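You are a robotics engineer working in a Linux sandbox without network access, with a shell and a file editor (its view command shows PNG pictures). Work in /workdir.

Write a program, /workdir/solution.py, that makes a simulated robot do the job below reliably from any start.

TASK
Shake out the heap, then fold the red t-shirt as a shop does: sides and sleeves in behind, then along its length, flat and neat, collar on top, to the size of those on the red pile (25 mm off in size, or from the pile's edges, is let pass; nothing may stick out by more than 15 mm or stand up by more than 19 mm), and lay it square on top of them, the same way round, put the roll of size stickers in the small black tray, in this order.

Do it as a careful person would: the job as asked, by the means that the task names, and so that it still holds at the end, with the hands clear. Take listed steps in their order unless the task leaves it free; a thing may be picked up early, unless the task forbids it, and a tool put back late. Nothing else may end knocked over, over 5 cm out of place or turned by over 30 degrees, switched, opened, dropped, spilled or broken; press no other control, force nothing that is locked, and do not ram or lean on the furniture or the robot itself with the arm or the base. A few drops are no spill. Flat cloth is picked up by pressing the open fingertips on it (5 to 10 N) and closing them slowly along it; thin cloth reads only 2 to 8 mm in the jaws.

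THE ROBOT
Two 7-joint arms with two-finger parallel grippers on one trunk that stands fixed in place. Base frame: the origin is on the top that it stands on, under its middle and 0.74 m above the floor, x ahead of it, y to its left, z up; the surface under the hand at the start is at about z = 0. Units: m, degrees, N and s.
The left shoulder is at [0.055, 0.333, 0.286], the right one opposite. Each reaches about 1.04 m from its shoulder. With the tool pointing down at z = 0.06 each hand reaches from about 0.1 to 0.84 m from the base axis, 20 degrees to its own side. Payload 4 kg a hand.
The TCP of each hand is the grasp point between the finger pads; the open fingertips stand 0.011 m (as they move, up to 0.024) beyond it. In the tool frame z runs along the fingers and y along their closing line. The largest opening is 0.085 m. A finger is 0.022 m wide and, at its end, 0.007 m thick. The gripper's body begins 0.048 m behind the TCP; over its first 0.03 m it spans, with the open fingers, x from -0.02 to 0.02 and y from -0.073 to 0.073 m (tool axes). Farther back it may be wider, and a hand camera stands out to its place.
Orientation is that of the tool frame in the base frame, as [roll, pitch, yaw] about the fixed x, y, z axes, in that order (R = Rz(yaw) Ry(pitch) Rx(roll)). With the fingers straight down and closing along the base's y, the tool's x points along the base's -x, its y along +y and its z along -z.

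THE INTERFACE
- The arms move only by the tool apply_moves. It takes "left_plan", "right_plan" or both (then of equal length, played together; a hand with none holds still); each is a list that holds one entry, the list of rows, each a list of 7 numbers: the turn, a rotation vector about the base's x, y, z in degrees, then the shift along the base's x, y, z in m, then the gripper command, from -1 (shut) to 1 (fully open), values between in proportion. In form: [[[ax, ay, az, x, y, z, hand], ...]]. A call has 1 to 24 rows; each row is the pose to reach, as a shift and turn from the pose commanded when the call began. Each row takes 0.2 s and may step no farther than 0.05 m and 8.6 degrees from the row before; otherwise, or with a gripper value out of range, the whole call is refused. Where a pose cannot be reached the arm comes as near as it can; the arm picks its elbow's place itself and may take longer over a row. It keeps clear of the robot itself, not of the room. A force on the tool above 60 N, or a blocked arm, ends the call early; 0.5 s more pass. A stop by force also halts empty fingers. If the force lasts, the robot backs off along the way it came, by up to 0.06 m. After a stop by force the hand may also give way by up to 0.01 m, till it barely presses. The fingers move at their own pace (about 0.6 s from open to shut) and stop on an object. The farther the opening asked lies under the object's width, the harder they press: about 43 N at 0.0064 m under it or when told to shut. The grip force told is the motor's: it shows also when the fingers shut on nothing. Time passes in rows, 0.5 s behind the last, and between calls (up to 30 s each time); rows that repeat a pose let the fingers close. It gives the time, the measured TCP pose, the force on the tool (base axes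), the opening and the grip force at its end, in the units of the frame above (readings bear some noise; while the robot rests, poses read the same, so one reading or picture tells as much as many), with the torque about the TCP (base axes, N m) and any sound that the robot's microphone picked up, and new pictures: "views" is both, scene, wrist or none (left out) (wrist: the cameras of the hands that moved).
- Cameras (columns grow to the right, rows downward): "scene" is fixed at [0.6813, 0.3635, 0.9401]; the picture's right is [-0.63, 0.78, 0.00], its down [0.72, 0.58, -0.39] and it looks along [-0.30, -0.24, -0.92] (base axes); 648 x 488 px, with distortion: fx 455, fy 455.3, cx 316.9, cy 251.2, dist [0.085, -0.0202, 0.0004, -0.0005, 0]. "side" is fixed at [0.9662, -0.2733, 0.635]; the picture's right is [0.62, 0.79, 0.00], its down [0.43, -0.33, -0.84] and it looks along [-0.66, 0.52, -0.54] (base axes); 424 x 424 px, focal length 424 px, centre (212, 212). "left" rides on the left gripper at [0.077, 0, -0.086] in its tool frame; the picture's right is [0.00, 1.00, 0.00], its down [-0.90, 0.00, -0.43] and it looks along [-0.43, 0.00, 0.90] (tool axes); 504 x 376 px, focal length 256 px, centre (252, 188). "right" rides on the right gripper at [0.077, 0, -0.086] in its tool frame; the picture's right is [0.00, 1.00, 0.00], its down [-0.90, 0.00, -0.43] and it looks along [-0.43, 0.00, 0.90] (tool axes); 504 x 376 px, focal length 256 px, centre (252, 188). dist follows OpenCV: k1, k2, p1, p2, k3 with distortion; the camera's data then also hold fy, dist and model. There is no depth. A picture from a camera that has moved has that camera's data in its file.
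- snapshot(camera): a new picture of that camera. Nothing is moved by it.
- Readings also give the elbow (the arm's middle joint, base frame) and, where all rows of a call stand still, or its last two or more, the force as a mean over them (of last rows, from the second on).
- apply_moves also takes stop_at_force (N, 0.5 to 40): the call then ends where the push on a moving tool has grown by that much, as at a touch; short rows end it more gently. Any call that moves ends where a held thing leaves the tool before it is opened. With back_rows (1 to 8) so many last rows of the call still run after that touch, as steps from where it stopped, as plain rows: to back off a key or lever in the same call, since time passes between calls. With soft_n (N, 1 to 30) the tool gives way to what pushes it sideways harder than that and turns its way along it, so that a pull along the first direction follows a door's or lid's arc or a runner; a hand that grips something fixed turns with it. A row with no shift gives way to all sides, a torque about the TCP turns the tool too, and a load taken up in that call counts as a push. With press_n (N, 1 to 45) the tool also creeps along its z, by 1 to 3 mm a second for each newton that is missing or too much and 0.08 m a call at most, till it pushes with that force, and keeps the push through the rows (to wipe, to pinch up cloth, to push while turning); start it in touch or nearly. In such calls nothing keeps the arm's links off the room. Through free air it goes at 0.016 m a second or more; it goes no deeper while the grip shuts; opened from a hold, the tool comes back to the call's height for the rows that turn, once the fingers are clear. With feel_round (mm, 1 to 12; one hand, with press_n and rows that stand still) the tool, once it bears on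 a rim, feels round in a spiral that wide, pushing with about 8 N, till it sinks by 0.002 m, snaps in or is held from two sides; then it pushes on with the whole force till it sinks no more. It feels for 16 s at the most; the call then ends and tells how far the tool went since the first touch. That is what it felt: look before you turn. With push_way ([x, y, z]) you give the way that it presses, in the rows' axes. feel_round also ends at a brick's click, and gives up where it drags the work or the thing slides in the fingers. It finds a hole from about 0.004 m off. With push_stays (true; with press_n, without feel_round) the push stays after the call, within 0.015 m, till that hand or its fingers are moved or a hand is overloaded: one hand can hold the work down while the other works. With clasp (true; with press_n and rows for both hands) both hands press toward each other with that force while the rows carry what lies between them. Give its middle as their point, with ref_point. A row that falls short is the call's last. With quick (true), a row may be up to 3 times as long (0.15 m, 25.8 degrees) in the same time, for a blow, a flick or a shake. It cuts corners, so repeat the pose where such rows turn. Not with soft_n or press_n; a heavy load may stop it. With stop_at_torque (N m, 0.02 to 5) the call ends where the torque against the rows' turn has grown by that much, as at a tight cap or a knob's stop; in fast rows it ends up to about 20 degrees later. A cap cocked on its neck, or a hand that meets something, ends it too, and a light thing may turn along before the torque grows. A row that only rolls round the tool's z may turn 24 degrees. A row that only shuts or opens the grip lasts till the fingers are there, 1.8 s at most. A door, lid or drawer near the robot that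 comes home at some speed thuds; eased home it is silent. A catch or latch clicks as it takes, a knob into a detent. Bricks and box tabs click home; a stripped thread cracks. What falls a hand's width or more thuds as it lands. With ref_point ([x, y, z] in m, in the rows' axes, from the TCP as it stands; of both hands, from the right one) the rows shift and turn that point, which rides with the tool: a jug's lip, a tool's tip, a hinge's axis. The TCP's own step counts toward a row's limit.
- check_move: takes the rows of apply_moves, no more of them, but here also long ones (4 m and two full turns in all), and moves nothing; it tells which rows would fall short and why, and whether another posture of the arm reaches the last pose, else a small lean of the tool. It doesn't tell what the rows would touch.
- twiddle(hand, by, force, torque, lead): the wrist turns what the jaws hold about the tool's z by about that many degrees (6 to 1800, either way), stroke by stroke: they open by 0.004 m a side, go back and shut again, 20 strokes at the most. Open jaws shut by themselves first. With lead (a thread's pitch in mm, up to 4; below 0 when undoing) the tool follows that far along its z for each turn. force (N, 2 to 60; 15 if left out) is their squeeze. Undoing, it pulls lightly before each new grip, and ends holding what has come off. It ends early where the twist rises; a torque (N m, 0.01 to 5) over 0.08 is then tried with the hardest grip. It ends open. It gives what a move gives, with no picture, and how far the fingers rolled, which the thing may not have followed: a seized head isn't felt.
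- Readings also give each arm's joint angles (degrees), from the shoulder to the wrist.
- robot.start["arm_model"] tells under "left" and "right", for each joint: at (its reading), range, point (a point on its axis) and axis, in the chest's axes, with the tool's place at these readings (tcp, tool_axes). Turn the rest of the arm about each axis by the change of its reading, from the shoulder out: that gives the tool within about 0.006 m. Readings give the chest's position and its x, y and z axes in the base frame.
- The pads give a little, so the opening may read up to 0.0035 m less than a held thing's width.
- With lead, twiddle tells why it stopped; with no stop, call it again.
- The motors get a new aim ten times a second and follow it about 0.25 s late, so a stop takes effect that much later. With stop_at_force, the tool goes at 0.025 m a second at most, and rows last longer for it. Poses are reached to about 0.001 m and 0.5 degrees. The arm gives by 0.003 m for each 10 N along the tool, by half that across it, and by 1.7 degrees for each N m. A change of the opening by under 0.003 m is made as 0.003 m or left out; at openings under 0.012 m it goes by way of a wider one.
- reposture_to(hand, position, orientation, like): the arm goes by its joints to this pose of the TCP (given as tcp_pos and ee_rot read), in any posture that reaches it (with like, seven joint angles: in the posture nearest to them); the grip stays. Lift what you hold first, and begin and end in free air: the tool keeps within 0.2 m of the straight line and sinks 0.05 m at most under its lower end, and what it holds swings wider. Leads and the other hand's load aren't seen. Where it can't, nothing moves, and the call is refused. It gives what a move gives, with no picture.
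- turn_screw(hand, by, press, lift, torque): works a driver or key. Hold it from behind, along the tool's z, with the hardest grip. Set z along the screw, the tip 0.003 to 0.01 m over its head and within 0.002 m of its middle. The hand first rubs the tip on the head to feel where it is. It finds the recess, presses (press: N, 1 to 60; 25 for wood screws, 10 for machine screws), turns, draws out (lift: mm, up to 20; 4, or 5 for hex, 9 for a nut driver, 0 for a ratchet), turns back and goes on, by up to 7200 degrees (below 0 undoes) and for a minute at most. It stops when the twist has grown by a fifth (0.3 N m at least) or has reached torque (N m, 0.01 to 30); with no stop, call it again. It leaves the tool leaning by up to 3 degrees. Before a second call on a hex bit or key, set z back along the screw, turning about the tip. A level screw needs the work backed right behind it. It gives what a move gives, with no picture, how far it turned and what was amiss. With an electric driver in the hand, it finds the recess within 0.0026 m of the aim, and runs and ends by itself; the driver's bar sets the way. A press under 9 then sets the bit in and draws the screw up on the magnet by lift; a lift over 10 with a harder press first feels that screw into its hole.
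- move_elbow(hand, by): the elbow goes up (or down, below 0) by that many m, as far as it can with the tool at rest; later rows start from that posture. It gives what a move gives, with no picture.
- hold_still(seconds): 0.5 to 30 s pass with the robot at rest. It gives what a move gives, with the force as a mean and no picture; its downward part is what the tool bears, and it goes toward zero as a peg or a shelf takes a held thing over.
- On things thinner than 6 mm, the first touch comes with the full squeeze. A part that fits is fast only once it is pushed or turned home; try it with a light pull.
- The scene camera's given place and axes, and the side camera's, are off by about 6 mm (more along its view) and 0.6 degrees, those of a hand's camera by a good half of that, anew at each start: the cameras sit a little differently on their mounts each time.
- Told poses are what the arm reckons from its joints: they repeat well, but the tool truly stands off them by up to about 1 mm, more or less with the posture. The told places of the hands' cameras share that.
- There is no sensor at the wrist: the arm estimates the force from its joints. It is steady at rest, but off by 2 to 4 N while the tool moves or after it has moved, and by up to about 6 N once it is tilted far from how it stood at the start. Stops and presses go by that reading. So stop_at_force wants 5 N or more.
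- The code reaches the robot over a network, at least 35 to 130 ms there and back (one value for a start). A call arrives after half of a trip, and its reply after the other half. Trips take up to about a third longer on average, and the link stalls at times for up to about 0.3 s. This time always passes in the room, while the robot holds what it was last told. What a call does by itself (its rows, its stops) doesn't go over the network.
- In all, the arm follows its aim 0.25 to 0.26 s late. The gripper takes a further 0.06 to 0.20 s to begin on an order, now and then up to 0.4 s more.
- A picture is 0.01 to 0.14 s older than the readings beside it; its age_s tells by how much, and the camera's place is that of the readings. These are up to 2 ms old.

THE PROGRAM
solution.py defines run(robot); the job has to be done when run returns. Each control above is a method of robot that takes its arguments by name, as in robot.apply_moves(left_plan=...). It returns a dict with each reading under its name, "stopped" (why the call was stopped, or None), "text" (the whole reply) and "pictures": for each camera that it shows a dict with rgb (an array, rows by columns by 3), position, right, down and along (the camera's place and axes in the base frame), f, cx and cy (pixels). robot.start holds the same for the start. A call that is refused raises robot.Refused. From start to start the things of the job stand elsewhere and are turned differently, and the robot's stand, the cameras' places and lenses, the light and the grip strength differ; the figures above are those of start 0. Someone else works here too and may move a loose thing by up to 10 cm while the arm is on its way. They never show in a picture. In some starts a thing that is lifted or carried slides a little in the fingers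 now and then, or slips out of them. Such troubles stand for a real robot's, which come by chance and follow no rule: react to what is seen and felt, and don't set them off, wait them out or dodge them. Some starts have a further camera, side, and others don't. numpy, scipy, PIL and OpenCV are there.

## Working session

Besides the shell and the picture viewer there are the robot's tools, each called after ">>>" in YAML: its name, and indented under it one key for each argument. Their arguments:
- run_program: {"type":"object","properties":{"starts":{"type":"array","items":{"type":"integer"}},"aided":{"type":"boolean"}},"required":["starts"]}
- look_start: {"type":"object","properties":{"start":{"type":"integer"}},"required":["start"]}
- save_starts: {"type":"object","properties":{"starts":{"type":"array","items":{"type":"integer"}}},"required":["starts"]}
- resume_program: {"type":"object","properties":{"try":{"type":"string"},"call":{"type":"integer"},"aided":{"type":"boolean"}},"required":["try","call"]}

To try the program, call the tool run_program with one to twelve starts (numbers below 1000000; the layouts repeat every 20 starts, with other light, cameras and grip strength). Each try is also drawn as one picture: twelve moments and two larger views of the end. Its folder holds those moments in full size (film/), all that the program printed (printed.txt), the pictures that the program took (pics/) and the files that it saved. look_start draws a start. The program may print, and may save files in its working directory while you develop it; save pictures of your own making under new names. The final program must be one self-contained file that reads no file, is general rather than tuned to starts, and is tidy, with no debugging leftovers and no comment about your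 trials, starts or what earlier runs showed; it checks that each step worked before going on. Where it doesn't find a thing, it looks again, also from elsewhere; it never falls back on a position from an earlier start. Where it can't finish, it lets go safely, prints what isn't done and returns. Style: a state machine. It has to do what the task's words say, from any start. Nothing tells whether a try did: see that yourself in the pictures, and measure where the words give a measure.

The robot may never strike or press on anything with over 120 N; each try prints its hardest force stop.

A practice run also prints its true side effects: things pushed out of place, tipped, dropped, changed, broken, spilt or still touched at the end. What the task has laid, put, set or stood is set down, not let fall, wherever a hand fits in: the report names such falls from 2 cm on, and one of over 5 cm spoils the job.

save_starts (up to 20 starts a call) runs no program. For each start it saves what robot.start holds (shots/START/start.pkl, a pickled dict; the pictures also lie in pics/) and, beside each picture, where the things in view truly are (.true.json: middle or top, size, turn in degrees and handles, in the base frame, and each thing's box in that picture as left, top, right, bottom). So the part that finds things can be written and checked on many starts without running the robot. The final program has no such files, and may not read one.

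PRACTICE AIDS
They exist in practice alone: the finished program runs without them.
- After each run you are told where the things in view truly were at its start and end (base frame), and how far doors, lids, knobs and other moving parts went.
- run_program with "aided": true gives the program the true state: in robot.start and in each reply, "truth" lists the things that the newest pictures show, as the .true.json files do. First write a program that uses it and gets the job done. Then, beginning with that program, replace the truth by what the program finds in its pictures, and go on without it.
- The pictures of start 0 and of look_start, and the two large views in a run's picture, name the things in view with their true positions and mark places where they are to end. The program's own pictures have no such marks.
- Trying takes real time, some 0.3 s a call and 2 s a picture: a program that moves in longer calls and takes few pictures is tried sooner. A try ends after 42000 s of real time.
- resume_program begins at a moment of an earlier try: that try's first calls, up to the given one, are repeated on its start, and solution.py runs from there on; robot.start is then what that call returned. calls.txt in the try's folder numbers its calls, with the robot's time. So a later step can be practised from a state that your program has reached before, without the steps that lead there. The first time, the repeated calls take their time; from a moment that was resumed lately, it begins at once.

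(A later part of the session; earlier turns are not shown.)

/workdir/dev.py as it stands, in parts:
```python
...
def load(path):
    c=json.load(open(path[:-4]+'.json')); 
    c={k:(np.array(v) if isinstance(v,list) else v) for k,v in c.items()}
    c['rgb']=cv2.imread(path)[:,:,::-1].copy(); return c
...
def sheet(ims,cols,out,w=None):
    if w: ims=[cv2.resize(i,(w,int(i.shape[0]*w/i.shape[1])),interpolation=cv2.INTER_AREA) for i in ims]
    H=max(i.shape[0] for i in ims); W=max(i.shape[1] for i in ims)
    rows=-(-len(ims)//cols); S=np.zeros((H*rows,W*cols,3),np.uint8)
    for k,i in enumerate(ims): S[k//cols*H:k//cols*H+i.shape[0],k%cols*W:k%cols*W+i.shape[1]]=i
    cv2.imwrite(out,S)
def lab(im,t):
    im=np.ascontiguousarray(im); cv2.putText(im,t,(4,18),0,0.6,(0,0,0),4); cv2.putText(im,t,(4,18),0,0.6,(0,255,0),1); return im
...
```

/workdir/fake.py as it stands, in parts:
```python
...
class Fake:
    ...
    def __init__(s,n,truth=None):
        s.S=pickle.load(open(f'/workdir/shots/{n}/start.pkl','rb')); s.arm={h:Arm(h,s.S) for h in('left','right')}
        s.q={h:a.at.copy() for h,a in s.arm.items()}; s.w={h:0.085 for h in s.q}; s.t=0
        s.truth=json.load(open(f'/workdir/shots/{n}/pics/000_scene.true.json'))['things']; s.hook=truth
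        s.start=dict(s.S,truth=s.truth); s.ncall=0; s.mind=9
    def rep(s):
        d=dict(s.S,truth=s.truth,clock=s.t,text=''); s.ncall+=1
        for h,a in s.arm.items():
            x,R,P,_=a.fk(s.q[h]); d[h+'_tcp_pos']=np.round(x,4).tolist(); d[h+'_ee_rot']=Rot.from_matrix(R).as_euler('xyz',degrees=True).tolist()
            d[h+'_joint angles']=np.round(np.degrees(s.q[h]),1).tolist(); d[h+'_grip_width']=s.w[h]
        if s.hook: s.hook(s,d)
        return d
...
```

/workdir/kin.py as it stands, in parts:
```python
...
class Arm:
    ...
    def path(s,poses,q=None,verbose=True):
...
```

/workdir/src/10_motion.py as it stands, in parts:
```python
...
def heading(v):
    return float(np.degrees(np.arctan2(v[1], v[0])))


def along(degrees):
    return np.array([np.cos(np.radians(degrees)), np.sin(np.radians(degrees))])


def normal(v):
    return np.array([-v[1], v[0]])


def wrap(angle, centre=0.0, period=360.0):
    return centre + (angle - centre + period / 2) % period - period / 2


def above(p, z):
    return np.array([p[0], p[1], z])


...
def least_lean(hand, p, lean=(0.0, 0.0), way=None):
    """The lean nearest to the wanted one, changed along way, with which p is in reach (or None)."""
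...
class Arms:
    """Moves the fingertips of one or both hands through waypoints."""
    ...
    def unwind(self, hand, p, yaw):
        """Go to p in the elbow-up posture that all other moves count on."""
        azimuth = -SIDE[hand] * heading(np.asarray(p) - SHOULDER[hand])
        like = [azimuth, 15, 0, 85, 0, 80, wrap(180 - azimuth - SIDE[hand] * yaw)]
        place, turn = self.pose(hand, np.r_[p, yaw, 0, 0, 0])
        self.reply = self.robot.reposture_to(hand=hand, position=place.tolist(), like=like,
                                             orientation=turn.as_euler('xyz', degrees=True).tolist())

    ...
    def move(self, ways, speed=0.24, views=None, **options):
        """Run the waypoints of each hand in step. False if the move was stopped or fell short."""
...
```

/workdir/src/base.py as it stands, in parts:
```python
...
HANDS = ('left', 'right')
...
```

View /workdir/tmp/a.png

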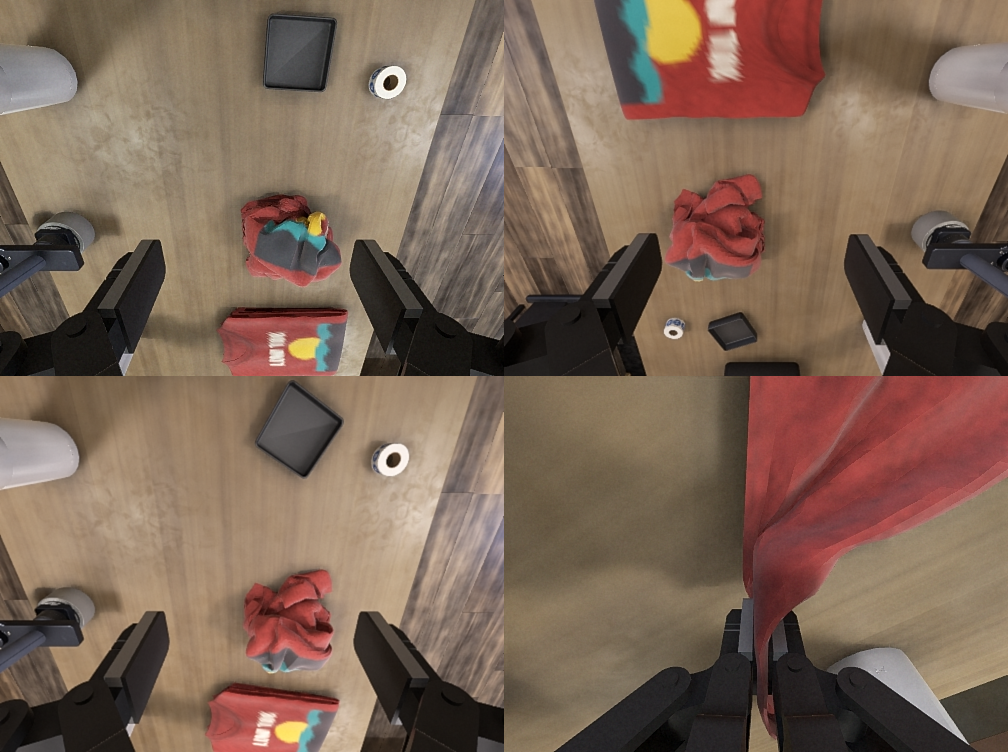

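```bash
cd /workdir; cat > src/dbg.py <<'EOF'


import time
LOG = open('log.txt', 'w')
T0 = time.time()
def log(*a):
    print(*[np.round(x, 3).tolist() if isinstance(x, np.ndarray) else (round(x, 3) if isinstance(x, float) else x) for x in a], file=LOG); LOG.flush()
def show(arms, tag=''):
    L = arms.reply
    log(tag, 't=%.1f real=%.0f' % (L['clock'], time.time() - T0), *[(h[0], np.round(arms.tip(h), 3).tolist(), L[h+'_force'], L[h+'_grip_width']) for h in HANDS], L.get('stopped') or '')
    for t in L.get('truth', []) or []:
        if t.get('name') == 'red t-shirt': log('    ', t['own_corners'], 'neck', t['neck'], 'top', t['top_z'], 'open', t['lies_open'])
EOF
cat > src/e5.py <<'EOF'


def peer(target, height, yaw):
    side = -along(yaw)
    return to(above(np.asarray(target)[:2] - 0.052 * side, height - 0.124), yaw, WIDE, 12 * side)

def run(robot):
    a = Arms(robot)
    def truth(n): return [t for t in a.reply['truth'] if t['name'] == n]
    a.unwind('right', [0.42, -0.3, 0.40], -180); a.unwind('left', [0.42, 0.3, 0.40], 180)
    a.move({'left': peer([0.5, 0.33], 0.62, 180), 'right': peer([0.5, -0.3], 0.62, -180)}, 0.5, views='both'); show(a, 'wide')
    T = {t['name']: t for t in a.reply['truth']}; log(list(T))
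    pile = np.array(T['folded red t-shirt'].get('centre') or T['folded red t-shirt']['top'])
    tray = T['small black tray']; roll = T['roll of size stickers']; log(tray); log(roll); log(T.get('towel basket')); log(T['folded red t-shirt'])
    tc, rc = np.array(tray['centre']), np.array(roll['centre'])
    a.move({'left': peer([0.5, tc[1] + 0.07], 0.56, 270), 'right': peer(pile, 0.585, -270)}, 0.5, views='both'); show(a, 'near')
    T = {t['name']: t for t in a.reply['truth']}
    bc = np.array(T['towel basket']['centre'])
    park_r = bc[:2] + [0.325, -0.04]; park_t = bc[:2] + [0.205, 0.0]
    ln = least_lean('left', above(park_r, 0.004)); yaw = 180 + heading(above(park_r, 0) - SHOULDER['left'])
    a.move({'left': [to(above(rc, 0.2), yaw, WIDE, ln), to(above(rc, 0.09), lean=ln)]}, 0.5, views='wrist')
    a.move({'left': [to(above(rc, 0.002), lean=ln), to(gap=0.048, rows=4), to(rows=2)]}, 0.15); show(a, 'roll held')
    a.move({'left': [to(above(rc, 0.012), lean=ln), to(above(park_r, 0.012), lean=ln), to(above(park_r, 0.002), lean=ln, rows=2)]}, 0.2); show(a, 'roll moved')
    a.move({'left': [to(gap=0.075, rows=3), to(rows=1), to(above(park_r, 0.08), lean=ln)]})
    yaw = wrap(tray['yaw'] if 'yaw' in tray else tray['turn'], 150, 90)
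    k = normal(along(yaw)); k = k * np.sign(k @ [-0.6, -0.8]); w = tc[:2] + 0.054 * k
    a.move({'left': [to(above(w, 0.09), yaw, 0.03)]}, 0.4, views='wrist')
    a.move({'left': [to(above(w, 0.010)), to(gap=0.0, rows=3), to(rows=2)]}, 0.15); show(a, 'tray held')
    d = park_t - tc[:2]
    a.move({'left': [to(above(w, 0.018)), to(above(w + [d[0], 0.03], 0.018)), to(above(w + d, 0.018)), to(above(w + d, 0.010), rows=2)]}, 0.2, views='wrist'); show(a, 'tray moved')
    a.move({'left': [to(gap=0.025, rows=2), to(rows=2), to(above(w + d, 0.08))]})
    a.move({'left': peer([0.5, bc[1] - 0.08], 0.5, 270), 'right': peer([0.5, bc[1] - 0.68], 0.5, -270)}, 0.5, views='both'); show(a, 'parked')
    for t in a.reply['truth']:
        if 'shirt' not in t['name']: log(t)
EOF
python - <<'EOF'
import json
for t in json.load(open('/workdir/shots/3/pics/000_scene.true.json'))['things']: print(str(t)[:330])
EOF
cat tmp/t3.py
```

```text
{'name': 'red t-shirt', 'centre': [0.494, -0.005, 0.041], 'corners': [[0.559, 0.08, 0.058], [0.394, 0.059, 0.008], [0.419, -0.134, 0.009], [0.597, -0.076, 0.009]], 'top_z': 0.131, 'own_corners': [[0.399, -0.018, 0.009], [0.502, 0.017, 0.001], [0.408, -0.112, 0.008], [0.419, 0.059, 0.001]], 'lies_open': 0.12, 'neck': [0.6, -0.039
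{'name': 'roll of size stickers', 'centre': [0.642, 0.337, 0.014], 'size': [0.052, 0.052, 0.028], 'yaw': 95.0, 'tilt': 0, 'foot_top_z': [0.0, 0.028], 'box': [432, 386, 475, 428]}
{'name': 'band tray', 'top': [0.505, 0.343, 0.004], 'size': [0.104, 0.104], 'yaw': 108.0}
{'name': 'small black tray', 'centre': [0.505, 0.343, 0.013], 'size': [0.11, 0.11, 0.025], 'yaw': 108.0, 'tilt': 0, 'foot_top_z': [0.0, 0.025], 'box': [375, 264, 479, 364]}
{'name': 'pink face towel', 'centre': [0.41, 0.616, 0.033], 'corners': [[0.365, 0.708, 0.027], [0.374, 0.52, 0.01], [0.445, 0.521, 0.024], [0.445, 0.713, 0.027]], 'top_z': 0.079, 'own_corners': [[0.42, 0.584, 0.007], [0.365, 0.708, 0.027], [0.468, 0.6, 0.007], [0.384, 0.518, 0.043]], 'lies_open': 0.18, 'box': [527, 163, 655, 249
{'name': 'towel basket', 'centre': [0.395, 0.62, 0.05], 'size': [0.22, 0.24, 0.1], 'yaw': 90.0, 'tilt': 0, 'foot_top_z': [0.0, 0.1], 'box': [483, 88, 656, 290]}
import sys,warnings; sys.path.insert(0,'/workdir'); warnings.simplefilter('ignore')
from fake import *
import solution
for n in (0,3,16,8,6,13):
    def hook(s,d):
        T=dict([t for t in s.truth if t['name']=='red t-shirt'][0])
        if s.ncall>7: T['own_corners']=[[0.467,0.049,0.25],[0.488,-0.068,0.5],[0.44,0,0.95],[0.54,-0.069,0.3] if n not in(8,13) else [0.6,0,0]]
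        if s.ncall>16: T['own_corners']=[[0.66,0.22,0],[0.66,-0.22,0]]*2; T['neck']=[0.15,0,0]
        d['truth']=[T]
    f=Fake(n,hook); print('start',n); solution.run(f); print(f.t,f.ncall)
```

```bash
cd /workdir; python - <<'EOF'
import re
s=open('fake.py').read()
s=s.replace("s.truth=json.load(open(f'/workdir/shots/{n}/pics/000_scene.true.json'))['things']; s.hook=truth","s.truth=list({t['name']:t for f in glob.glob(f'/workdir/shots/{n}/pics/*.true.json') for t in json.load(open(f))['things']}.values()); s.hook=truth")
s=s.replace("d=dict(s.S,truth=s.truth,clock=s.t,text='')","d=dict(s.S,truth=s.truth,clock=s.t,text='',stopped=None)")
open('fake.py','w').write(s)
s=open('src/e5.py').read()
s=s.replace("T = {t['name']: t for t in a.reply['truth']}; log(list(T))","T = {t['name']: t for t in robot.start['truth'] + a.reply['truth']}; log(list(T))")
s=s.replace("    T = {t['name']: t for t in a.reply['truth']}\n","    T.update({t['name']: t for t in a.reply['truth']})\n")
open('src/e5.py','w').write(s)
EOF
cat src/10_motion.py src/dbg.py src/e5.py > solution.py
cat > tmp/t5.py <<'EOF'
import sys,warnings; sys.path.insert(0,'/workdir'); warnings.simplefilter('ignore')
from fake import *
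import solution
for n in (0,1,4,5,11,12):
    f=Fake(n); print('start',n,[t['name'][:8] for t in f.truth])
    try: solution.run(f); print(f.t,f.ncall)
    except KeyError as e: print('key',e)
EOF
cd tmp; time python t5.py; cat log.txt | cut -c1-200 | tail -22
```

```text
start 0 ['red t-sh', 'roll of ', 'band tra', 'small bl', 'pink fac', 'towel ba']
key 'folded red t-shirt'
start 1 ['red t-sh', 'roll of ', 'band tra', 'small bl', 'pink fac', 'towel ba']
key 'folded red t-shirt'
start 4 ['red t-sh', 'roll of ', 'band tra', 'small bl', 'pink fac', 'towel ba', 'folded r']
28.600000000000005 13
start 5 ['red t-sh', 'roll of ', 'band tra', 'small bl', 'folded r']
key 'towel basket'
start 11 ['red t-sh', 'roll of ', 'band tra', 'small bl', 'pink fac', 'towel ba']
key 'folded red t-shirt'
start 12 ['red t-sh', 'roll of ', 'band tra', 'small bl', 'pink fac', 'towel ba']
key 'folded red t-shirt'
parked t=28.6 real=1 ('l', [0.5, 0.388, 0.376], [0.0, 0.0, 0.0], np.float64(0.085)) ('r', [0.5, -0.108, 0.376], [0.0, 0.0, 0.0], np.float64(0.085)) 
     [[0.501, -0.122, 0.009], [0.398, -0.157, 0.001], [0.492, -0.028, 0.008], [0.481, -0.199, 0.001]] neck [0.3, -0.101, 0.004] top 0.131 open 0.12
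{'name': 'roll of size stickers', 'centre': [0.598, 0.216, 0.014], 'size': [0.052, 0.052, 0.028], 'yaw': 114.0, 'tilt': 0, 'foot_top_z': [0.0, 0.028], 'box': [196, 179, 228, 213]}
{'name': 'band tray', 'top': [0.379, 0.248, 0.004], 'size': [0.104, 0.104], 'yaw': 71.0}
{'name': 'small black tray', 'centre': [0.379, 0.248, 0.013], 'size': [0.11, 0.11, 0.025], 'yaw': 71.0, 'tilt': 0, 'foot_top_z': [0.0, 0.025], 'box': [177, 0, 274, 107]}
{'name': 'pink face towel', 'centre': [0.31, 0.516, 0.033], 'corners': [[0.265, 0.608, 0.027], [0.274, 0.42, 0.01], [0.345, 0.421, 0.024], [0.345, 0.613, 0.027]], 'top_z': 0.079, 'own_corners': [[0.32
{'name': 'towel basket', 'centre': [0.295, 0.52, 0.05], 'size': [0.22, 0.24, 0.1], 'yaw': 90.0, 'tilt': 0, 'foot_top_z': [0.0, 0.1], 'box': [337, 0, 504, 88]}
wide t=7.0 real=1 ('l', [0.448, 0.33, 0.496], [0.0, 0.0, 0.0], np.float64(0.085)) ('r', [0.448, -0.3, 0.496], [0.0, 0.0, 0.0], np.float64(0.085)) 
     [[0.399, 0.182, 0.009], [0.502, 0.217, 0.001], [0.408, 0.088, 0.008], [0.419, 0.259, 0.001]] neck [0.6, 0.161, 0.004] top 0.131 open 0.12
['red t-shirt', 'roll of size stickers', 'band tray', 'small black tray', 'folded red t-shirt']
{'name': 'small black tray', 'centre': [0.528, 0.548, 0.013], 'size': [0.11, 0.11, 0.025], 'yaw': 90.0, 'tilt': 0, 'foot_top_z': [0.0, 0.025], 'box': [276, 146, 350, 211]}
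{'name': 'roll of size stickers', 'centre': [0.69, 0.504, 0.014], 'size': [0.052, 0.052, 0.028], 'yaw': 123.0, 'tilt': 0, 'foot_top_z': [0.0, 0.028], 'box': [266, 241, 294, 271]}
None
{'name': 'folded red t-shirt', 'centre': [0.51, -0.219, 0.009], 'size': [0.286, 0.372, 0.02], 'yaw': 89.0, 'tilt': 0, 'foot_top_z': [-0.004, 0.022]}
near t=8.8 real=1 ('l', [0.5, 0.566, 0.436], [0.0, 0.0, 0.0], np.float64(0.085)) ('r', [0.51, -0.167, 0.461], [0.0, 0.0, 0.0], np.float64(0.085)) 
     [[0.399, 0.182, 0.009], [0.502, 0.217, 0.001], [0.408, 0.088, 0.008], [0.419, 0.259, 0.001]] neck [0.6, 0.161, 0.004] top 0.131 open 0.12
wide t=7.0 real=1 ('l', [0.448, 0.33, 0.496], [0.0, 0.0, 0.0], np.float64(0.085)) ('r', [0.448, -0.3, 0.496], [0.0, 0.0, 0.0], np.float64(0.085)) 
     [[0.551, -0.072, 0.009], [0.448, -0.107, 0.001], [0.542, 0.022, 0.008], [0.531, -0.149, 0.001]] neck [0.35, -0.051, 0.004] top 0.131 open 0.12
['red t-shirt', 'roll of size stickers', 'band tray', 'small black tray', 'pink face towel', 'towel basket']
wide t=7.0 real=1 ('l', [0.448, 0.33, 0.496], [0.0, 0.0, 0.0], np.float64(0.085)) ('r', [0.448, -0.3, 0.496], [0.0, 0.0, 0.0], np.float64(0.085)) 
     [[0.501, -0.022, 0.009], [0.398, -0.057, 0.001], [0.492, 0.072, 0.008], [0.481, -0.099, 0.001]] neck [0.3, -0.001, 0.004] top 0.131 open 0.12
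['red t-shirt', 'roll of size stickers', 'band tray', 'small black tray', 'pink face towel', 'towel basket']
real	0m1.925s
user	0m1.849s
sys	0m0.094s
```

```bash
cd /workdir; python - <<'EOF'
s=open('src/e5.py').read()
s=s.replace("    pile = np.array(T['folded red t-shirt'].get('centre') or T['folded red t-shirt']['top'])\n","    T.setdefault('towel basket', {'centre': [0.395, 0.62 + round((T['small black tray']['centre'][1] - 0.35) / 0.05) * 0.05, 0]})\n    pile = np.array(T['towel basket']['centre']) + [0.095, -1.02, 0]\n")
s=s.replace("; log(T['folded red t-shirt'])","")
s=s.replace("        if 'shirt' not in t['name']: log(t)","        if t['name'] != 'red t-shirt': log(t)")
open('src/e5.py','w').write(s)
EOF
cat src/10_motion.py src/dbg.py src/e5.py > solution.py; cd tmp; python t5.py | grep -v "^start"
```

```text
29.200000000000003 13
27.800000000000004 13
28.600000000000005 13
27.800000000000004 13
27.600000000000005 13
28.000000000000004 13
```

>>> run_program:
  starts: [0,1,3,4,5,6,9,11,12,14,15,18]
  aided: true

```text
start 0: the program ran to its end; ended at 46 s after 13 calls; force stops 0; side effects: vocal basket was pushed out of place; picture: runs/005_start0/film.png
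truly, at the start (base frame, m): red t-shirt middle [0.494, -0.005, 0.041], its own corners (two of the hem, then the upper outer ends) [[0.399, -0.018, 0.009], [0.502, 0.017, 0.001], [0.408, -0.112, 0.008], [0.419, 0.059, 0.001]], the middle of its top edge [0.6, -0.039, 0.004], 12% lying open; roll of size stickers middle [0.647, 0.333, 0.014], turned 79.0 degrees; band tray top [0.481, 0.351, 0.004], turned 115.0 degrees; small black tray middle [0.481, 0.351, 0.013], turned 115.0 degrees; pink face towel middle [0.41, 0.616, 0.033], its own corners [[0.42, 0.584, 0.007], [0.365, 0.708, 0.027], [0.468, 0.6, 0.007], [0.384, 0.518, 0.043]], 18% lying open; towel basket middle [0.395, 0.62, 0.05], turned 90.0 degrees
truly, at the end (base frame, m): red t-shirt middle [0.494, -0.005, 0.041], its own corners (two of the hem, then the upper outer ends) [[0.399, -0.018, 0.009], [0.502, 0.017, 0.001], [0.408, -0.112, 0.008], [0.419, 0.059, 0.001]], the middle of its top edge [0.6, -0.039, 0.004], 12% lying open; roll of size stickers middle [0.721, 0.58, 0.014], turned 78.0 degrees; band tray top [0.6, 0.62, 0.004], turned 115.0 degrees; small black tray middle [0.6, 0.62, 0.013], turned 115.0 degrees; pink face towel middle [0.383, 0.674, 0.033], its own corners [[0.399, 0.645, 0.007], [0.32, 0.755, 0.027], [0.447, 0.67, 0.007], [0.377, 0.573, 0.043]], 18% lying open; towel basket middle [0.367, 0.675, 0.05], turned 102.0 degrees

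start 1: the program ran to its end; ended at 46 s after 13 calls; force stops 0; side effects: none; picture: runs/005_start1/film.png
truly, at the start (base frame, m): red t-shirt middle [0.506, 0.065, 0.041], its own corners (two of the hem, then the upper outer ends) [[0.601, 0.078, 0.009], [0.498, 0.043, 0.001], [0.592, 0.172, 0.008], [0.581, 0.001, 0.001]], the middle of its top edge [0.4, 0.099, 0.004], 12% lying open; roll of size stickers middle [0.672, 0.435, 0.014], turned 79.0 degrees; band tray top [0.526, 0.441, 0.004], turned 85.0 degrees; small black tray middle [0.526, 0.441, 0.013], turned 85.0 degrees; pink face towel middle [0.41, 0.716, 0.033], its own corners [[0.42, 0.684, 0.007], [0.365, 0.808, 0.027], [0.468, 0.7, 0.007], [0.384, 0.618, 0.043]], 18% lying open; towel basket middle [0.395, 0.72, 0.05], turned 90.0 degrees
truly, at the end (base frame, m): red t-shirt middle [0.506, 0.065, 0.041], its own corners (two of the hem, then the upper outer ends) [[0.601, 0.078, 0.009], [0.498, 0.043, 0.001], [0.592, 0.172, 0.008], [0.581, 0.001, 0.001]], the middle of its top edge [0.4, 0.099, 0.004], 12% lying open; roll of size stickers middle [0.72, 0.681, 0.014], turned 78.0 degrees; band tray top [0.599, 0.72, 0.004], turned 85.0 degrees; pink face towel middle [0.41, 0.716, 0.033], its own corners [[0.42, 0.684, 0.007], [0.365, 0.808, 0.027], [0.468, 0.7, 0.007], [0.384, 0.618, 0.043]], 18% lying open; towel basket middle [0.395, 0.72, 0.05], turned 90.0 degrees; small black tray middle [0.599, 0.72, 0.013], turned 85.0 degrees

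start 3: the program ran to its end; ended at 45 s after 13 calls; force stops 0; side effects: vocal basket was pushed out of place; picture: runs/005_start3/film.png
truly, at the start (base frame, m): red t-shirt middle [0.494, -0.005, 0.041], its own corners (two of the hem, then the upper outer ends) [[0.399, -0.018, 0.009], [0.502, 0.017, 0.001], [0.408, -0.112, 0.008], [0.419, 0.059, 0.001]], the middle of its top edge [0.6, -0.039, 0.004], 12% lying open; roll of size stickers middle [0.642, 0.337, 0.014], turned 95.0 degrees; band tray top [0.505, 0.343, 0.004], turned 108.0 degrees; small black tray middle [0.505, 0.343, 0.013], turned 108.0 degrees; pink face towel middle [0.41, 0.616, 0.033], its own corners [[0.42, 0.584, 0.007], [0.365, 0.708, 0.027], [0.468, 0.6, 0.007], [0.384, 0.518, 0.043]], 18% lying open; towel basket middle [0.395, 0.62, 0.05], turned 90.0 degrees
truly, at the end (base frame, m): red t-shirt middle [0.494, -0.005, 0.041], its own corners (two of the hem, then the upper outer ends) [[0.399, -0.018, 0.009], [0.502, 0.017, 0.001], [0.408, -0.112, 0.008], [0.419, 0.059, 0.001]], the middle of its top edge [0.6, -0.039, 0.004], 12% lying open; roll of size stickers middle [0.72, 0.58, 0.014], turned 96.0 degrees; band tray top [0.601, 0.621, 0.004], turned 108.0 degrees; small black tray middle [0.601, 0.621, 0.013], turned 108.0 degrees; pink face towel middle [0.382, 0.681, 0.033], its own corners [[0.399, 0.652, 0.007], [0.316, 0.759, 0.027], [0.445, 0.679, 0.007], [0.381, 0.58, 0.043]], 18% lying open; towel basket middle [0.366, 0.681, 0.05], turned 105.0 degrees

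start 4: the program ran to its end; ended at 45 s after 13 calls; force stops 0; side effects: none; picture: runs/005_start4/film.png
truly, at the start (base frame, m): red t-shirt middle [0.406, -0.135, 0.041], its own corners (two of the hem, then the upper outer ends) [[0.501, -0.122, 0.009], [0.398, -0.157, 0.001], [0.492, -0.028, 0.008], [0.481, -0.199, 0.001]], the middle of its top edge [0.3, -0.101, 0.004], 12% lying open; roll of size stickers middle [0.598, 0.216, 0.014], turned 114.0 degrees; band tray top [0.379, 0.248, 0.004], turned 71.0 degrees; small black tray middle [0.379, 0.248, 0.013], turned 71.0 degrees; pink face towel middle [0.31, 0.516, 0.033], its own corners [[0.32, 0.484, 0.007], [0.265, 0.608, 0.027], [0.368, 0.5, 0.007], [0.284, 0.418, 0.043]], 18% lying open; towel basket middle [0.295, 0.52, 0.05], turned 90.0 degrees; folded red t-shirt middle [0.335, -0.459, 0.029], turned 95.0 degrees
truly, at the end (base frame, m): red t-shirt middle [0.406, -0.135, 0.041], its own corners (two of the hem, then the upper outer ends) [[0.501, -0.122, 0.009], [0.398, -0.157, 0.001], [0.492, -0.028, 0.008], [0.481, -0.199, 0.001]], the middle of its top edge [0.3, -0.101, 0.004], 12% lying open; roll of size stickers middle [0.62, 0.48, 0.014], turned 114.0 degrees; band tray top [0.5, 0.52, 0.004], turned 71.0 degrees; small black tray middle [0.5, 0.52, 0.013], turned 71.0 degrees; pink face towel middle [0.31, 0.516, 0.033], its own corners [[0.32, 0.484, 0.007], [0.265, 0.608, 0.027], [0.368, 0.5, 0.007], [0.284, 0.418, 0.043]], 18% lying open; towel basket middle [0.295, 0.52, 0.05], turned 90.0 degrees

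start 5: the program ran to its end; ended at 44 s after 13 calls; force stops 0; side effects: none; picture: runs/005_start5/film.png
truly, at the start (base frame, m): red t-shirt middle [0.494, 0.195, 0.041], its own corners (two of the hem, then the upper outer ends) [[0.399, 0.182, 0.009], [0.502, 0.217, 0.001], [0.408, 0.088, 0.008], [0.419, 0.259, 0.001]], the middle of its top edge [0.6, 0.161, 0.004], 12% lying open; roll of size stickers middle [0.69, 0.504, 0.014], turned 123.0 degrees; band tray top [0.528, 0.548, 0.004], turned 90.0 degrees; small black tray middle [0.528, 0.548, 0.013], turned 90.0 degrees; folded red t-shirt middle [0.515, -0.214, 0.029], turned 92.0 degrees; folded red t-shirt middle [0.51, -0.219, 0.009], turned 89.0 degrees
truly, at the end (base frame, m): red t-shirt middle [0.494, 0.195, 0.041], its own corners (two of the hem, then the upper outer ends) [[0.399, 0.182, 0.009], [0.502, 0.217, 0.001], [0.408, 0.088, 0.008], [0.419, 0.259, 0.001]], the middle of its top edge [0.6, 0.161, 0.004], 12% lying open; roll of size stickers middle [0.72, 0.781, 0.014], turned 123.0 degrees; band tray top [0.6, 0.82, 0.004], turned 90.0 degrees; pink face towel middle [0.41, 0.816, 0.033], its own corners [[0.42, 0.784, 0.007], [0.365, 0.908, 0.027], [0.468, 0.8, 0.007], [0.384, 0.718, 0.043]], 18% lying open; towel basket middle [0.395, 0.82, 0.05], turned 90.0 degrees; small black tray middle [0.6, 0.82, 0.013], turned 90.0 degrees

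start 6: the program ran to its end; ended at 43 s after 13 calls; force stops 0; side effects: none; picture: runs/005_start6/film.png
truly, at the start (base frame, m): red t-shirt middle [0.506, -0.035, 0.041], its own corners (two of the hem, then the upper outer ends) [[0.601, -0.022, 0.009], [0.498, -0.057, 0.001], [0.592, 0.072, 0.008], [0.581, -0.099, 0.001]], the middle of its top edge [0.4, -0.001, 0.004], 12% lying open; roll of size stickers middle [0.659, 0.32, 0.014], turned 102.0 degrees; band tray top [0.494, 0.361, 0.004], turned 59.0 degrees; small black tray middle [0.494, 0.361, 0.013], turned 59.0 degrees; pink face towel middle [0.41, 0.616, 0.033], its own corners [[0.42, 0.584, 0.007], [0.365, 0.708, 0.027], [0.468, 0.6, 0.007], [0.384, 0.518, 0.043]], 18% lying open; towel basket middle [0.395, 0.62, 0.05], turned 90.0 degrees
truly, at the end (base frame, m): red t-shirt middle [0.506, -0.035, 0.041], its own corners (two of the hem, then the upper outer ends) [[0.601, -0.022, 0.009], [0.498, -0.057, 0.001], [0.592, 0.072, 0.008], [0.581, -0.099, 0.001]], the middle of its top edge [0.4, -0.001, 0.004], 12% lying open; roll of size stickers middle [0.72, 0.58, 0.014], turned 102.0 degrees; band tray top [0.599, 0.619, 0.004], turned 59.0 degrees; pink face towel middle [0.41, 0.616, 0.033], its own corners [[0.42, 0.584, 0.007], [0.365, 0.708, 0.027], [0.468, 0.6, 0.007], [0.384, 0.518, 0.043]], 18% lying open; towel basket middle [0.395, 0.62, 0.05], turned 90.0 degrees; small black tray middle [0.599, 0.619, 0.013], turned 59.0 degrees

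start 9: the program ran to its end; ended at 45 s after 13 calls; force stops 0; side effects: none; picture: runs/005_start9/film.png
truly, at the start (base frame, m): red t-shirt middle [0.494, 0.095, 0.041], its own corners (two of the hem, then the upper outer ends) [[0.399, 0.082, 0.009], [0.502, 0.117, 0.001], [0.408, -0.012, 0.008], [0.419, 0.159, 0.001]], the middle of its top edge [0.6, 0.061, 0.004], 12% lying open; roll of size stickers middle [0.69, 0.423, 0.014], turned 84.0 degrees; band tray top [0.479, 0.463, 0.004], turned 94.0 degrees; small black tray middle [0.479, 0.463, 0.013], turned 94.0 degrees; pink face towel middle [0.41, 0.716, 0.033], its own corners [[0.42, 0.684, 0.007], [0.365, 0.808, 0.027], [0.468, 0.7, 0.007], [0.384, 0.618, 0.043]], 18% lying open; towel basket middle [0.395, 0.72, 0.05], turned 90.0 degrees
truly, at the end (base frame, m): red t-shirt middle [0.494, 0.095, 0.041], its own corners (two of the hem, then the upper outer ends) [[0.399, 0.082, 0.009], [0.502, 0.117, 0.001], [0.408, -0.012, 0.008], [0.419, 0.159, 0.001]], the middle of its top edge [0.6, 0.061, 0.004], 12% lying open; roll of size stickers middle [0.721, 0.68, 0.014], turned 83.0 degrees; band tray top [0.6, 0.719, 0.004], turned 94.0 degrees; pink face towel middle [0.41, 0.716, 0.033], its own corners [[0.42, 0.684, 0.007], [0.365, 0.808, 0.027], [0.468, 0.7, 0.007], [0.384, 0.618, 0.043]], 18% lying open; towel basket middle [0.395, 0.72, 0.05], turned 90.0 degrees; small black tray middle [0.6, 0.719, 0.013], turned 94.0 degrees

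start 11: the program ran to its end; ended at 45 s after 13 calls; force stops 0; side effects: none; picture: runs/005_start11/film.png
truly, at the start (base frame, m): red t-shirt middle [0.456, -0.085, 0.041], its own corners (two of the hem, then the upper outer ends) [[0.551, -0.072, 0.009], [0.448, -0.107, 0.001], [0.542, 0.022, 0.008], [0.531, -0.149, 0.001]], the middle of its top edge [0.35, -0.051, 0.004], 12% lying open; roll of size stickers middle [0.646, 0.263, 0.014], turned 84.0 degrees; band tray top [0.478, 0.314, 0.004], turned 102.0 degrees; small black tray middle [0.478, 0.314, 0.013], turned 102.0 degrees; pink face towel middle [0.36, 0.566, 0.033], its own corners [[0.37, 0.534, 0.007], [0.315, 0.658, 0.027], [0.418, 0.55, 0.007], [0.334, 0.468, 0.043]], 18% lying open; towel basket middle [0.345, 0.57, 0.05], turned 90.0 degrees
truly, at the end (base frame, m): red t-shirt middle [0.456, -0.085, 0.041], its own corners (two of the hem, then the upper outer ends) [[0.551, -0.072, 0.009], [0.448, -0.107, 0.001], [0.542, 0.022, 0.008], [0.531, -0.149, 0.001]], the middle of its top edge [0.35, -0.051, 0.004], 12% lying open; roll of size stickers middle [0.67, 0.529, 0.014], turned 84.0 degrees; band tray top [0.55, 0.569, 0.004], turned 102.0 degrees; pink face towel middle [0.36, 0.566, 0.033], its own corners [[0.37, 0.534, 0.007], [0.315, 0.658, 0.027], [0.418, 0.55, 0.007], [0.334, 0.468, 0.043]], 18% lying open; small black tray middle [0.55, 0.569, 0.013], turned 102.0 degrees; towel basket middle [0.345, 0.57, 0.05], turned 90.0 degrees

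start 12: the program ran to its end; ended at 43 s after 13 calls; force stops 0; side effects: none; picture: runs/005_start12/film.png
truly, at the start (base frame, m): red t-shirt middle [0.406, -0.035, 0.041], its own corners (two of the hem, then the upper outer ends) [[0.501, -0.022, 0.009], [0.398, -0.057, 0.001], [0.492, 0.072, 0.008], [0.481, -0.099, 0.001]], the middle of its top edge [0.3, -0.001, 0.004], 12% lying open; roll of size stickers middle [0.581, 0.313, 0.014], turned 112.0 degrees; band tray top [0.416, 0.341, 0.004], turned 92.0 degrees; small black tray middle [0.416, 0.341, 0.013], turned 92.0 degrees; pink face towel middle [0.31, 0.616, 0.033], its own corners [[0.32, 0.584, 0.007], [0.265, 0.708, 0.027], [0.368, 0.6, 0.007], [0.284, 0.518, 0.043]], 18% lying open; towel basket middle [0.295, 0.62, 0.05], turned 90.0 degrees
truly, at the end (base frame, m): red t-shirt middle [0.406, -0.035, 0.041], its own corners (two of the hem, then the upper outer ends) [[0.501, -0.022, 0.009], [0.398, -0.057, 0.001], [0.492, 0.072, 0.008], [0.481, -0.099, 0.001]], the middle of its top edge [0.3, -0.001, 0.004], 12% lying open; roll of size stickers middle [0.621, 0.581, 0.014], turned 112.0 degrees; band tray top [0.5, 0.62, 0.004], turned 92.0 degrees; small black tray middle [0.5, 0.62, 0.013], turned 92.0 degrees; pink face towel middle [0.31, 0.616, 0.033], its own corners [[0.32, 0.584, 0.007], [0.265, 0.708, 0.027], [0.368, 0.6, 0.007], [0.284, 0.518, 0.043]], 18% lying open; towel basket middle [0.295, 0.62, 0.05], turned 90.0 degrees

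start 14: the program ran to its end; ended at 44 s after 13 calls; force stops 0; side effects: none; picture: runs/005_start14/film.png
truly, at the start (base frame, m): red t-shirt middle [0.406, -0.135, 0.041], its own corners (two of the hem, then the upper outer ends) [[0.501, -0.122, 0.009], [0.398, -0.157, 0.001], [0.492, -0.028, 0.008], [0.481, -0.199, 0.001]], the middle of its top edge [0.3, -0.101, 0.004], 12% lying open; roll of size stickers middle [0.555, 0.221, 0.014], turned 111.0 degrees; band tray top [0.426, 0.261, 0.004], turned 77.0 degrees; small black tray middle [0.426, 0.261, 0.013], turned 77.0 degrees; pink face towel middle [0.31, 0.516, 0.033], its own corners [[0.32, 0.484, 0.007], [0.265, 0.608, 0.027], [0.368, 0.5, 0.007], [0.284, 0.418, 0.043]], 18% lying open; towel basket middle [0.295, 0.52, 0.05], turned 90.0 degrees; folded red t-shirt middle [0.366, -0.446, 0.029], turned 88.0 degrees; folded red t-shirt middle [0.36, -0.448, 0.009], turned 86.0 degrees
truly, at the end (base frame, m): red t-shirt middle [0.406, -0.135, 0.041], its own corners (two of the hem, then the upper outer ends) [[0.501, -0.122, 0.009], [0.398, -0.157, 0.001], [0.492, -0.028, 0.008], [0.481, -0.199, 0.001]], the middle of its top edge [0.3, -0.101, 0.004], 12% lying open; roll of size stickers middle [0.621, 0.48, 0.014], turned 112.0 degrees; band tray top [0.499, 0.518, 0.004], turned 77.0 degrees; small black tray middle [0.499, 0.518, 0.013], turned 77.0 degrees; pink face towel middle [0.31, 0.516, 0.033], its own corners [[0.32, 0.484, 0.007], [0.265, 0.608, 0.027], [0.368, 0.5, 0.007], [0.284, 0.418, 0.043]], 18% lying open; towel basket middle [0.295, 0.52, 0.05], turned 90.0 degrees

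start 15: the program ran to its end; ended at 44 s after 13 calls; force stops 0; side effects: vocal basket was pushed out of place; picture: runs/005_start15/film.png
truly, at the start (base frame, m): red t-shirt middle [0.444, -0.055, 0.041], its own corners (two of the hem, then the upper outer ends) [[0.349, -0.068, 0.009], [0.452, -0.033, 0.001], [0.358, -0.162, 0.008], [0.369, 0.009, 0.001]], the middle of its top edge [0.55, -0.089, 0.004], 12% lying open; roll of size stickers middle [0.606, 0.279, 0.014], turned 51.0 degrees; band tray top [0.454, 0.291, 0.004], turned 119.0 degrees; small black tray middle [0.454, 0.291, 0.013], turned 119.0 degrees; pink face towel middle [0.36, 0.566, 0.033], its own corners [[0.37, 0.534, 0.007], [0.315, 0.658, 0.027], [0.418, 0.55, 0.007], [0.334, 0.468, 0.043]], 18% lying open; towel basket middle [0.345, 0.57, 0.05], turned 90.0 degrees; folded red t-shirt middle [0.377, -0.43, 0.029], turned 95.0 degrees
truly, at the end (base frame, m): red t-shirt middle [0.444, -0.055, 0.041], its own corners (two of the hem, then the upper outer ends) [[0.349, -0.068, 0.009], [0.452, -0.033, 0.001], [0.358, -0.162, 0.008], [0.369, 0.009, 0.001]], the middle of its top edge [0.55, -0.089, 0.004], 12% lying open; roll of size stickers middle [0.671, 0.53, 0.014], turned 51.0 degrees; band tray top [0.549, 0.569, 0.004], turned 119.0 degrees; small black tray middle [0.549, 0.569, 0.013], turned 119.0 degrees; pink face towel middle [0.334, 0.619, 0.033], its own corners [[0.349, 0.589, 0.007], [0.273, 0.702, 0.027], [0.396, 0.613, 0.007], [0.325, 0.518, 0.043]], 18% lying open; towel basket middle [0.318, 0.62, 0.05], turned 100.0 degrees

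start 18: the program ran to its end; ended at 43 s after 13 calls; force stops 0; side effects: vocal basket was pushed out of place; picture: runs/005_start18/film.png
truly, at the start (base frame, m): red t-shirt middle [0.394, -0.005, 0.041], its own corners (two of the hem, then the upper outer ends) [[0.299, -0.018, 0.009], [0.402, 0.017, 0.001], [0.308, -0.112, 0.008], [0.319, 0.059, 0.001]], the middle of its top edge [0.5, -0.039, 0.004], 12% lying open; roll of size stickers middle [0.551, 0.308, 0.014], turned 100.0 degrees; band tray top [0.378, 0.35, 0.004], turned 106.0 degrees; pink face towel middle [0.31, 0.616, 0.033], its own corners [[0.32, 0.584, 0.007], [0.265, 0.708, 0.027], [0.368, 0.6, 0.007], [0.284, 0.518, 0.043]], 18% lying open; towel basket middle [0.295, 0.62, 0.05], turned 90.0 degrees; small black tray middle [0.378, 0.35, 0.013], turned 106.0 degrees
truly, at the end (base frame, m): red t-shirt middle [0.394, -0.005, 0.041], its own corners (two of the hem, then the upper outer ends) [[0.299, -0.018, 0.009], [0.402, 0.017, 0.001], [0.308, -0.112, 0.008], [0.319, 0.059, 0.001]], the middle of its top edge [0.5, -0.039, 0.004], 12% lying open; roll of size stickers middle [0.62, 0.58, 0.014], turned 100.0 degrees; band tray top [0.5, 0.622, 0.004], turned 106.0 degrees; small black tray middle [0.5, 0.622, 0.013], turned 106.0 degrees
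```

```bash
cd /workdir; ls runs/005_start0/pics | grep png | tr '\n' ' '; python -c "
from dev import *
S=[0,1,4,5,12,15]
sheet([lab(cv2.imread(f'runs/005_start{s}/pics/{n}_{h}.png'),str(s)) for s in S for n,h in (('003','left'),('003','right'),('004','left'),('004','right'))],4,'tmp/a.png',w=378)"
```

```text
000_left.png 000_right.png 000_scene.png 000_side.png 005_left.png 005_right.png 005_scene.png 006_left.png 006_right.png 006_scene.png 007_left.png 013_left.png 016_left.png 019_left.png 019_right.png 019_scene.png [ WARN:0@0.011] global loadsave.cpp:275 findDecoder imread_('runs/005_start0/pics/003_left.png'): can't open/read file: check file path/integrity
Traceback (most recent call last):
  File "<string>", line 4, in <module>
    sheet([lab(cv2.imread(f'runs/005_start{s}/pics/{n}_{h}.png'),str(s)) for s in S for n,h in (('003','left'),('003','right'),('004','left'),('004','right'))],4,'tmp/a.png',w=378)
           ~~~^^^^^^^^^^^^^^^^^^^^^^^^^^^^^^^^^^^^^^^^^^^^^^^^^^^^^^^^^^
  File "/workdir/dev.py", line 29, in lab
    im=np.ascontiguousarray(im); cv2.putText(im,t,(4,18),0,0.6,(0,0,0),4); cv2.putText(im,t,(4,18),0,0.6,(0,255,0),1); return im
                                 ~~~~~~~~~~~^^^^^^^^^^^^^^^^^^^^^^^^^^^^^
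cv2.error: OpenCV(4.12.0) :-1: error: (-5:Bad argument) in function 'putText'
> Overload resolution failed:
>  - img data type = object is not supported
>  - Expected Ptr<cv::UMat> for argument 'img'
```

View /workdir/tmp/a.png

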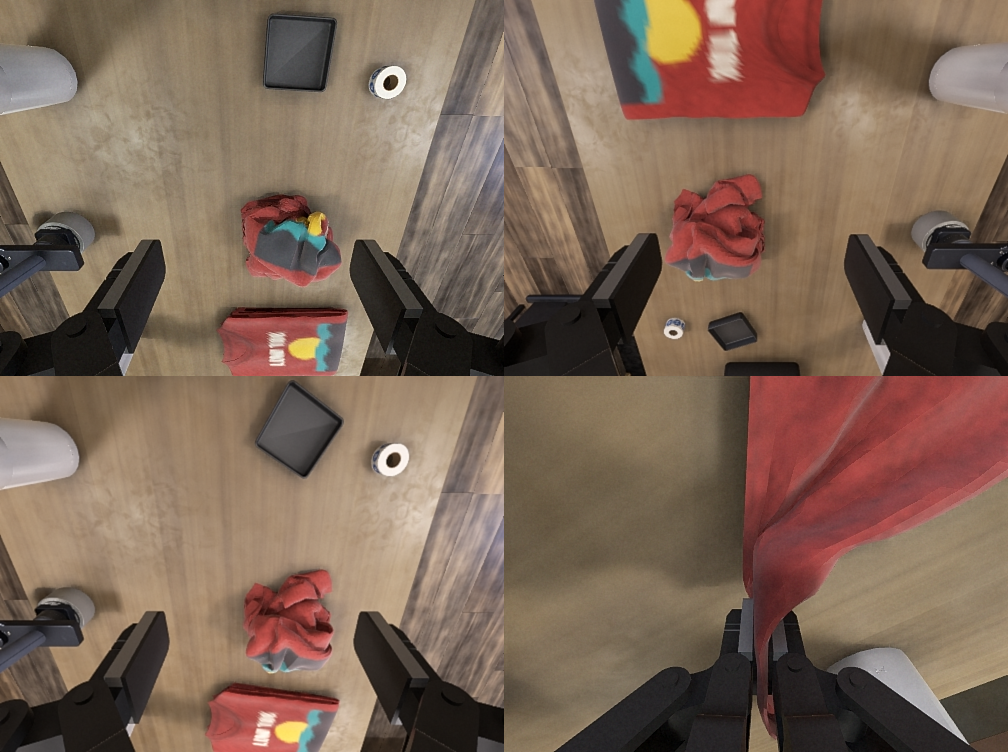

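```bash
cd /workdir; python -c "
from dev import *
S=[0,4,5,12,15]
def pic(s,h,k): return sorted(glob.glob(f'runs/005_start{s}/pics/*_{h}.png'))[k]
sheet([lab(cv2.imread(pic(s,h,k)),str(s)) for s in S for k,h in ((1,'left'),(1,'right'),(2,'left'),(2,'right'))],4,'tmp/a.png',w=350)"
```

```text
(no output)
```

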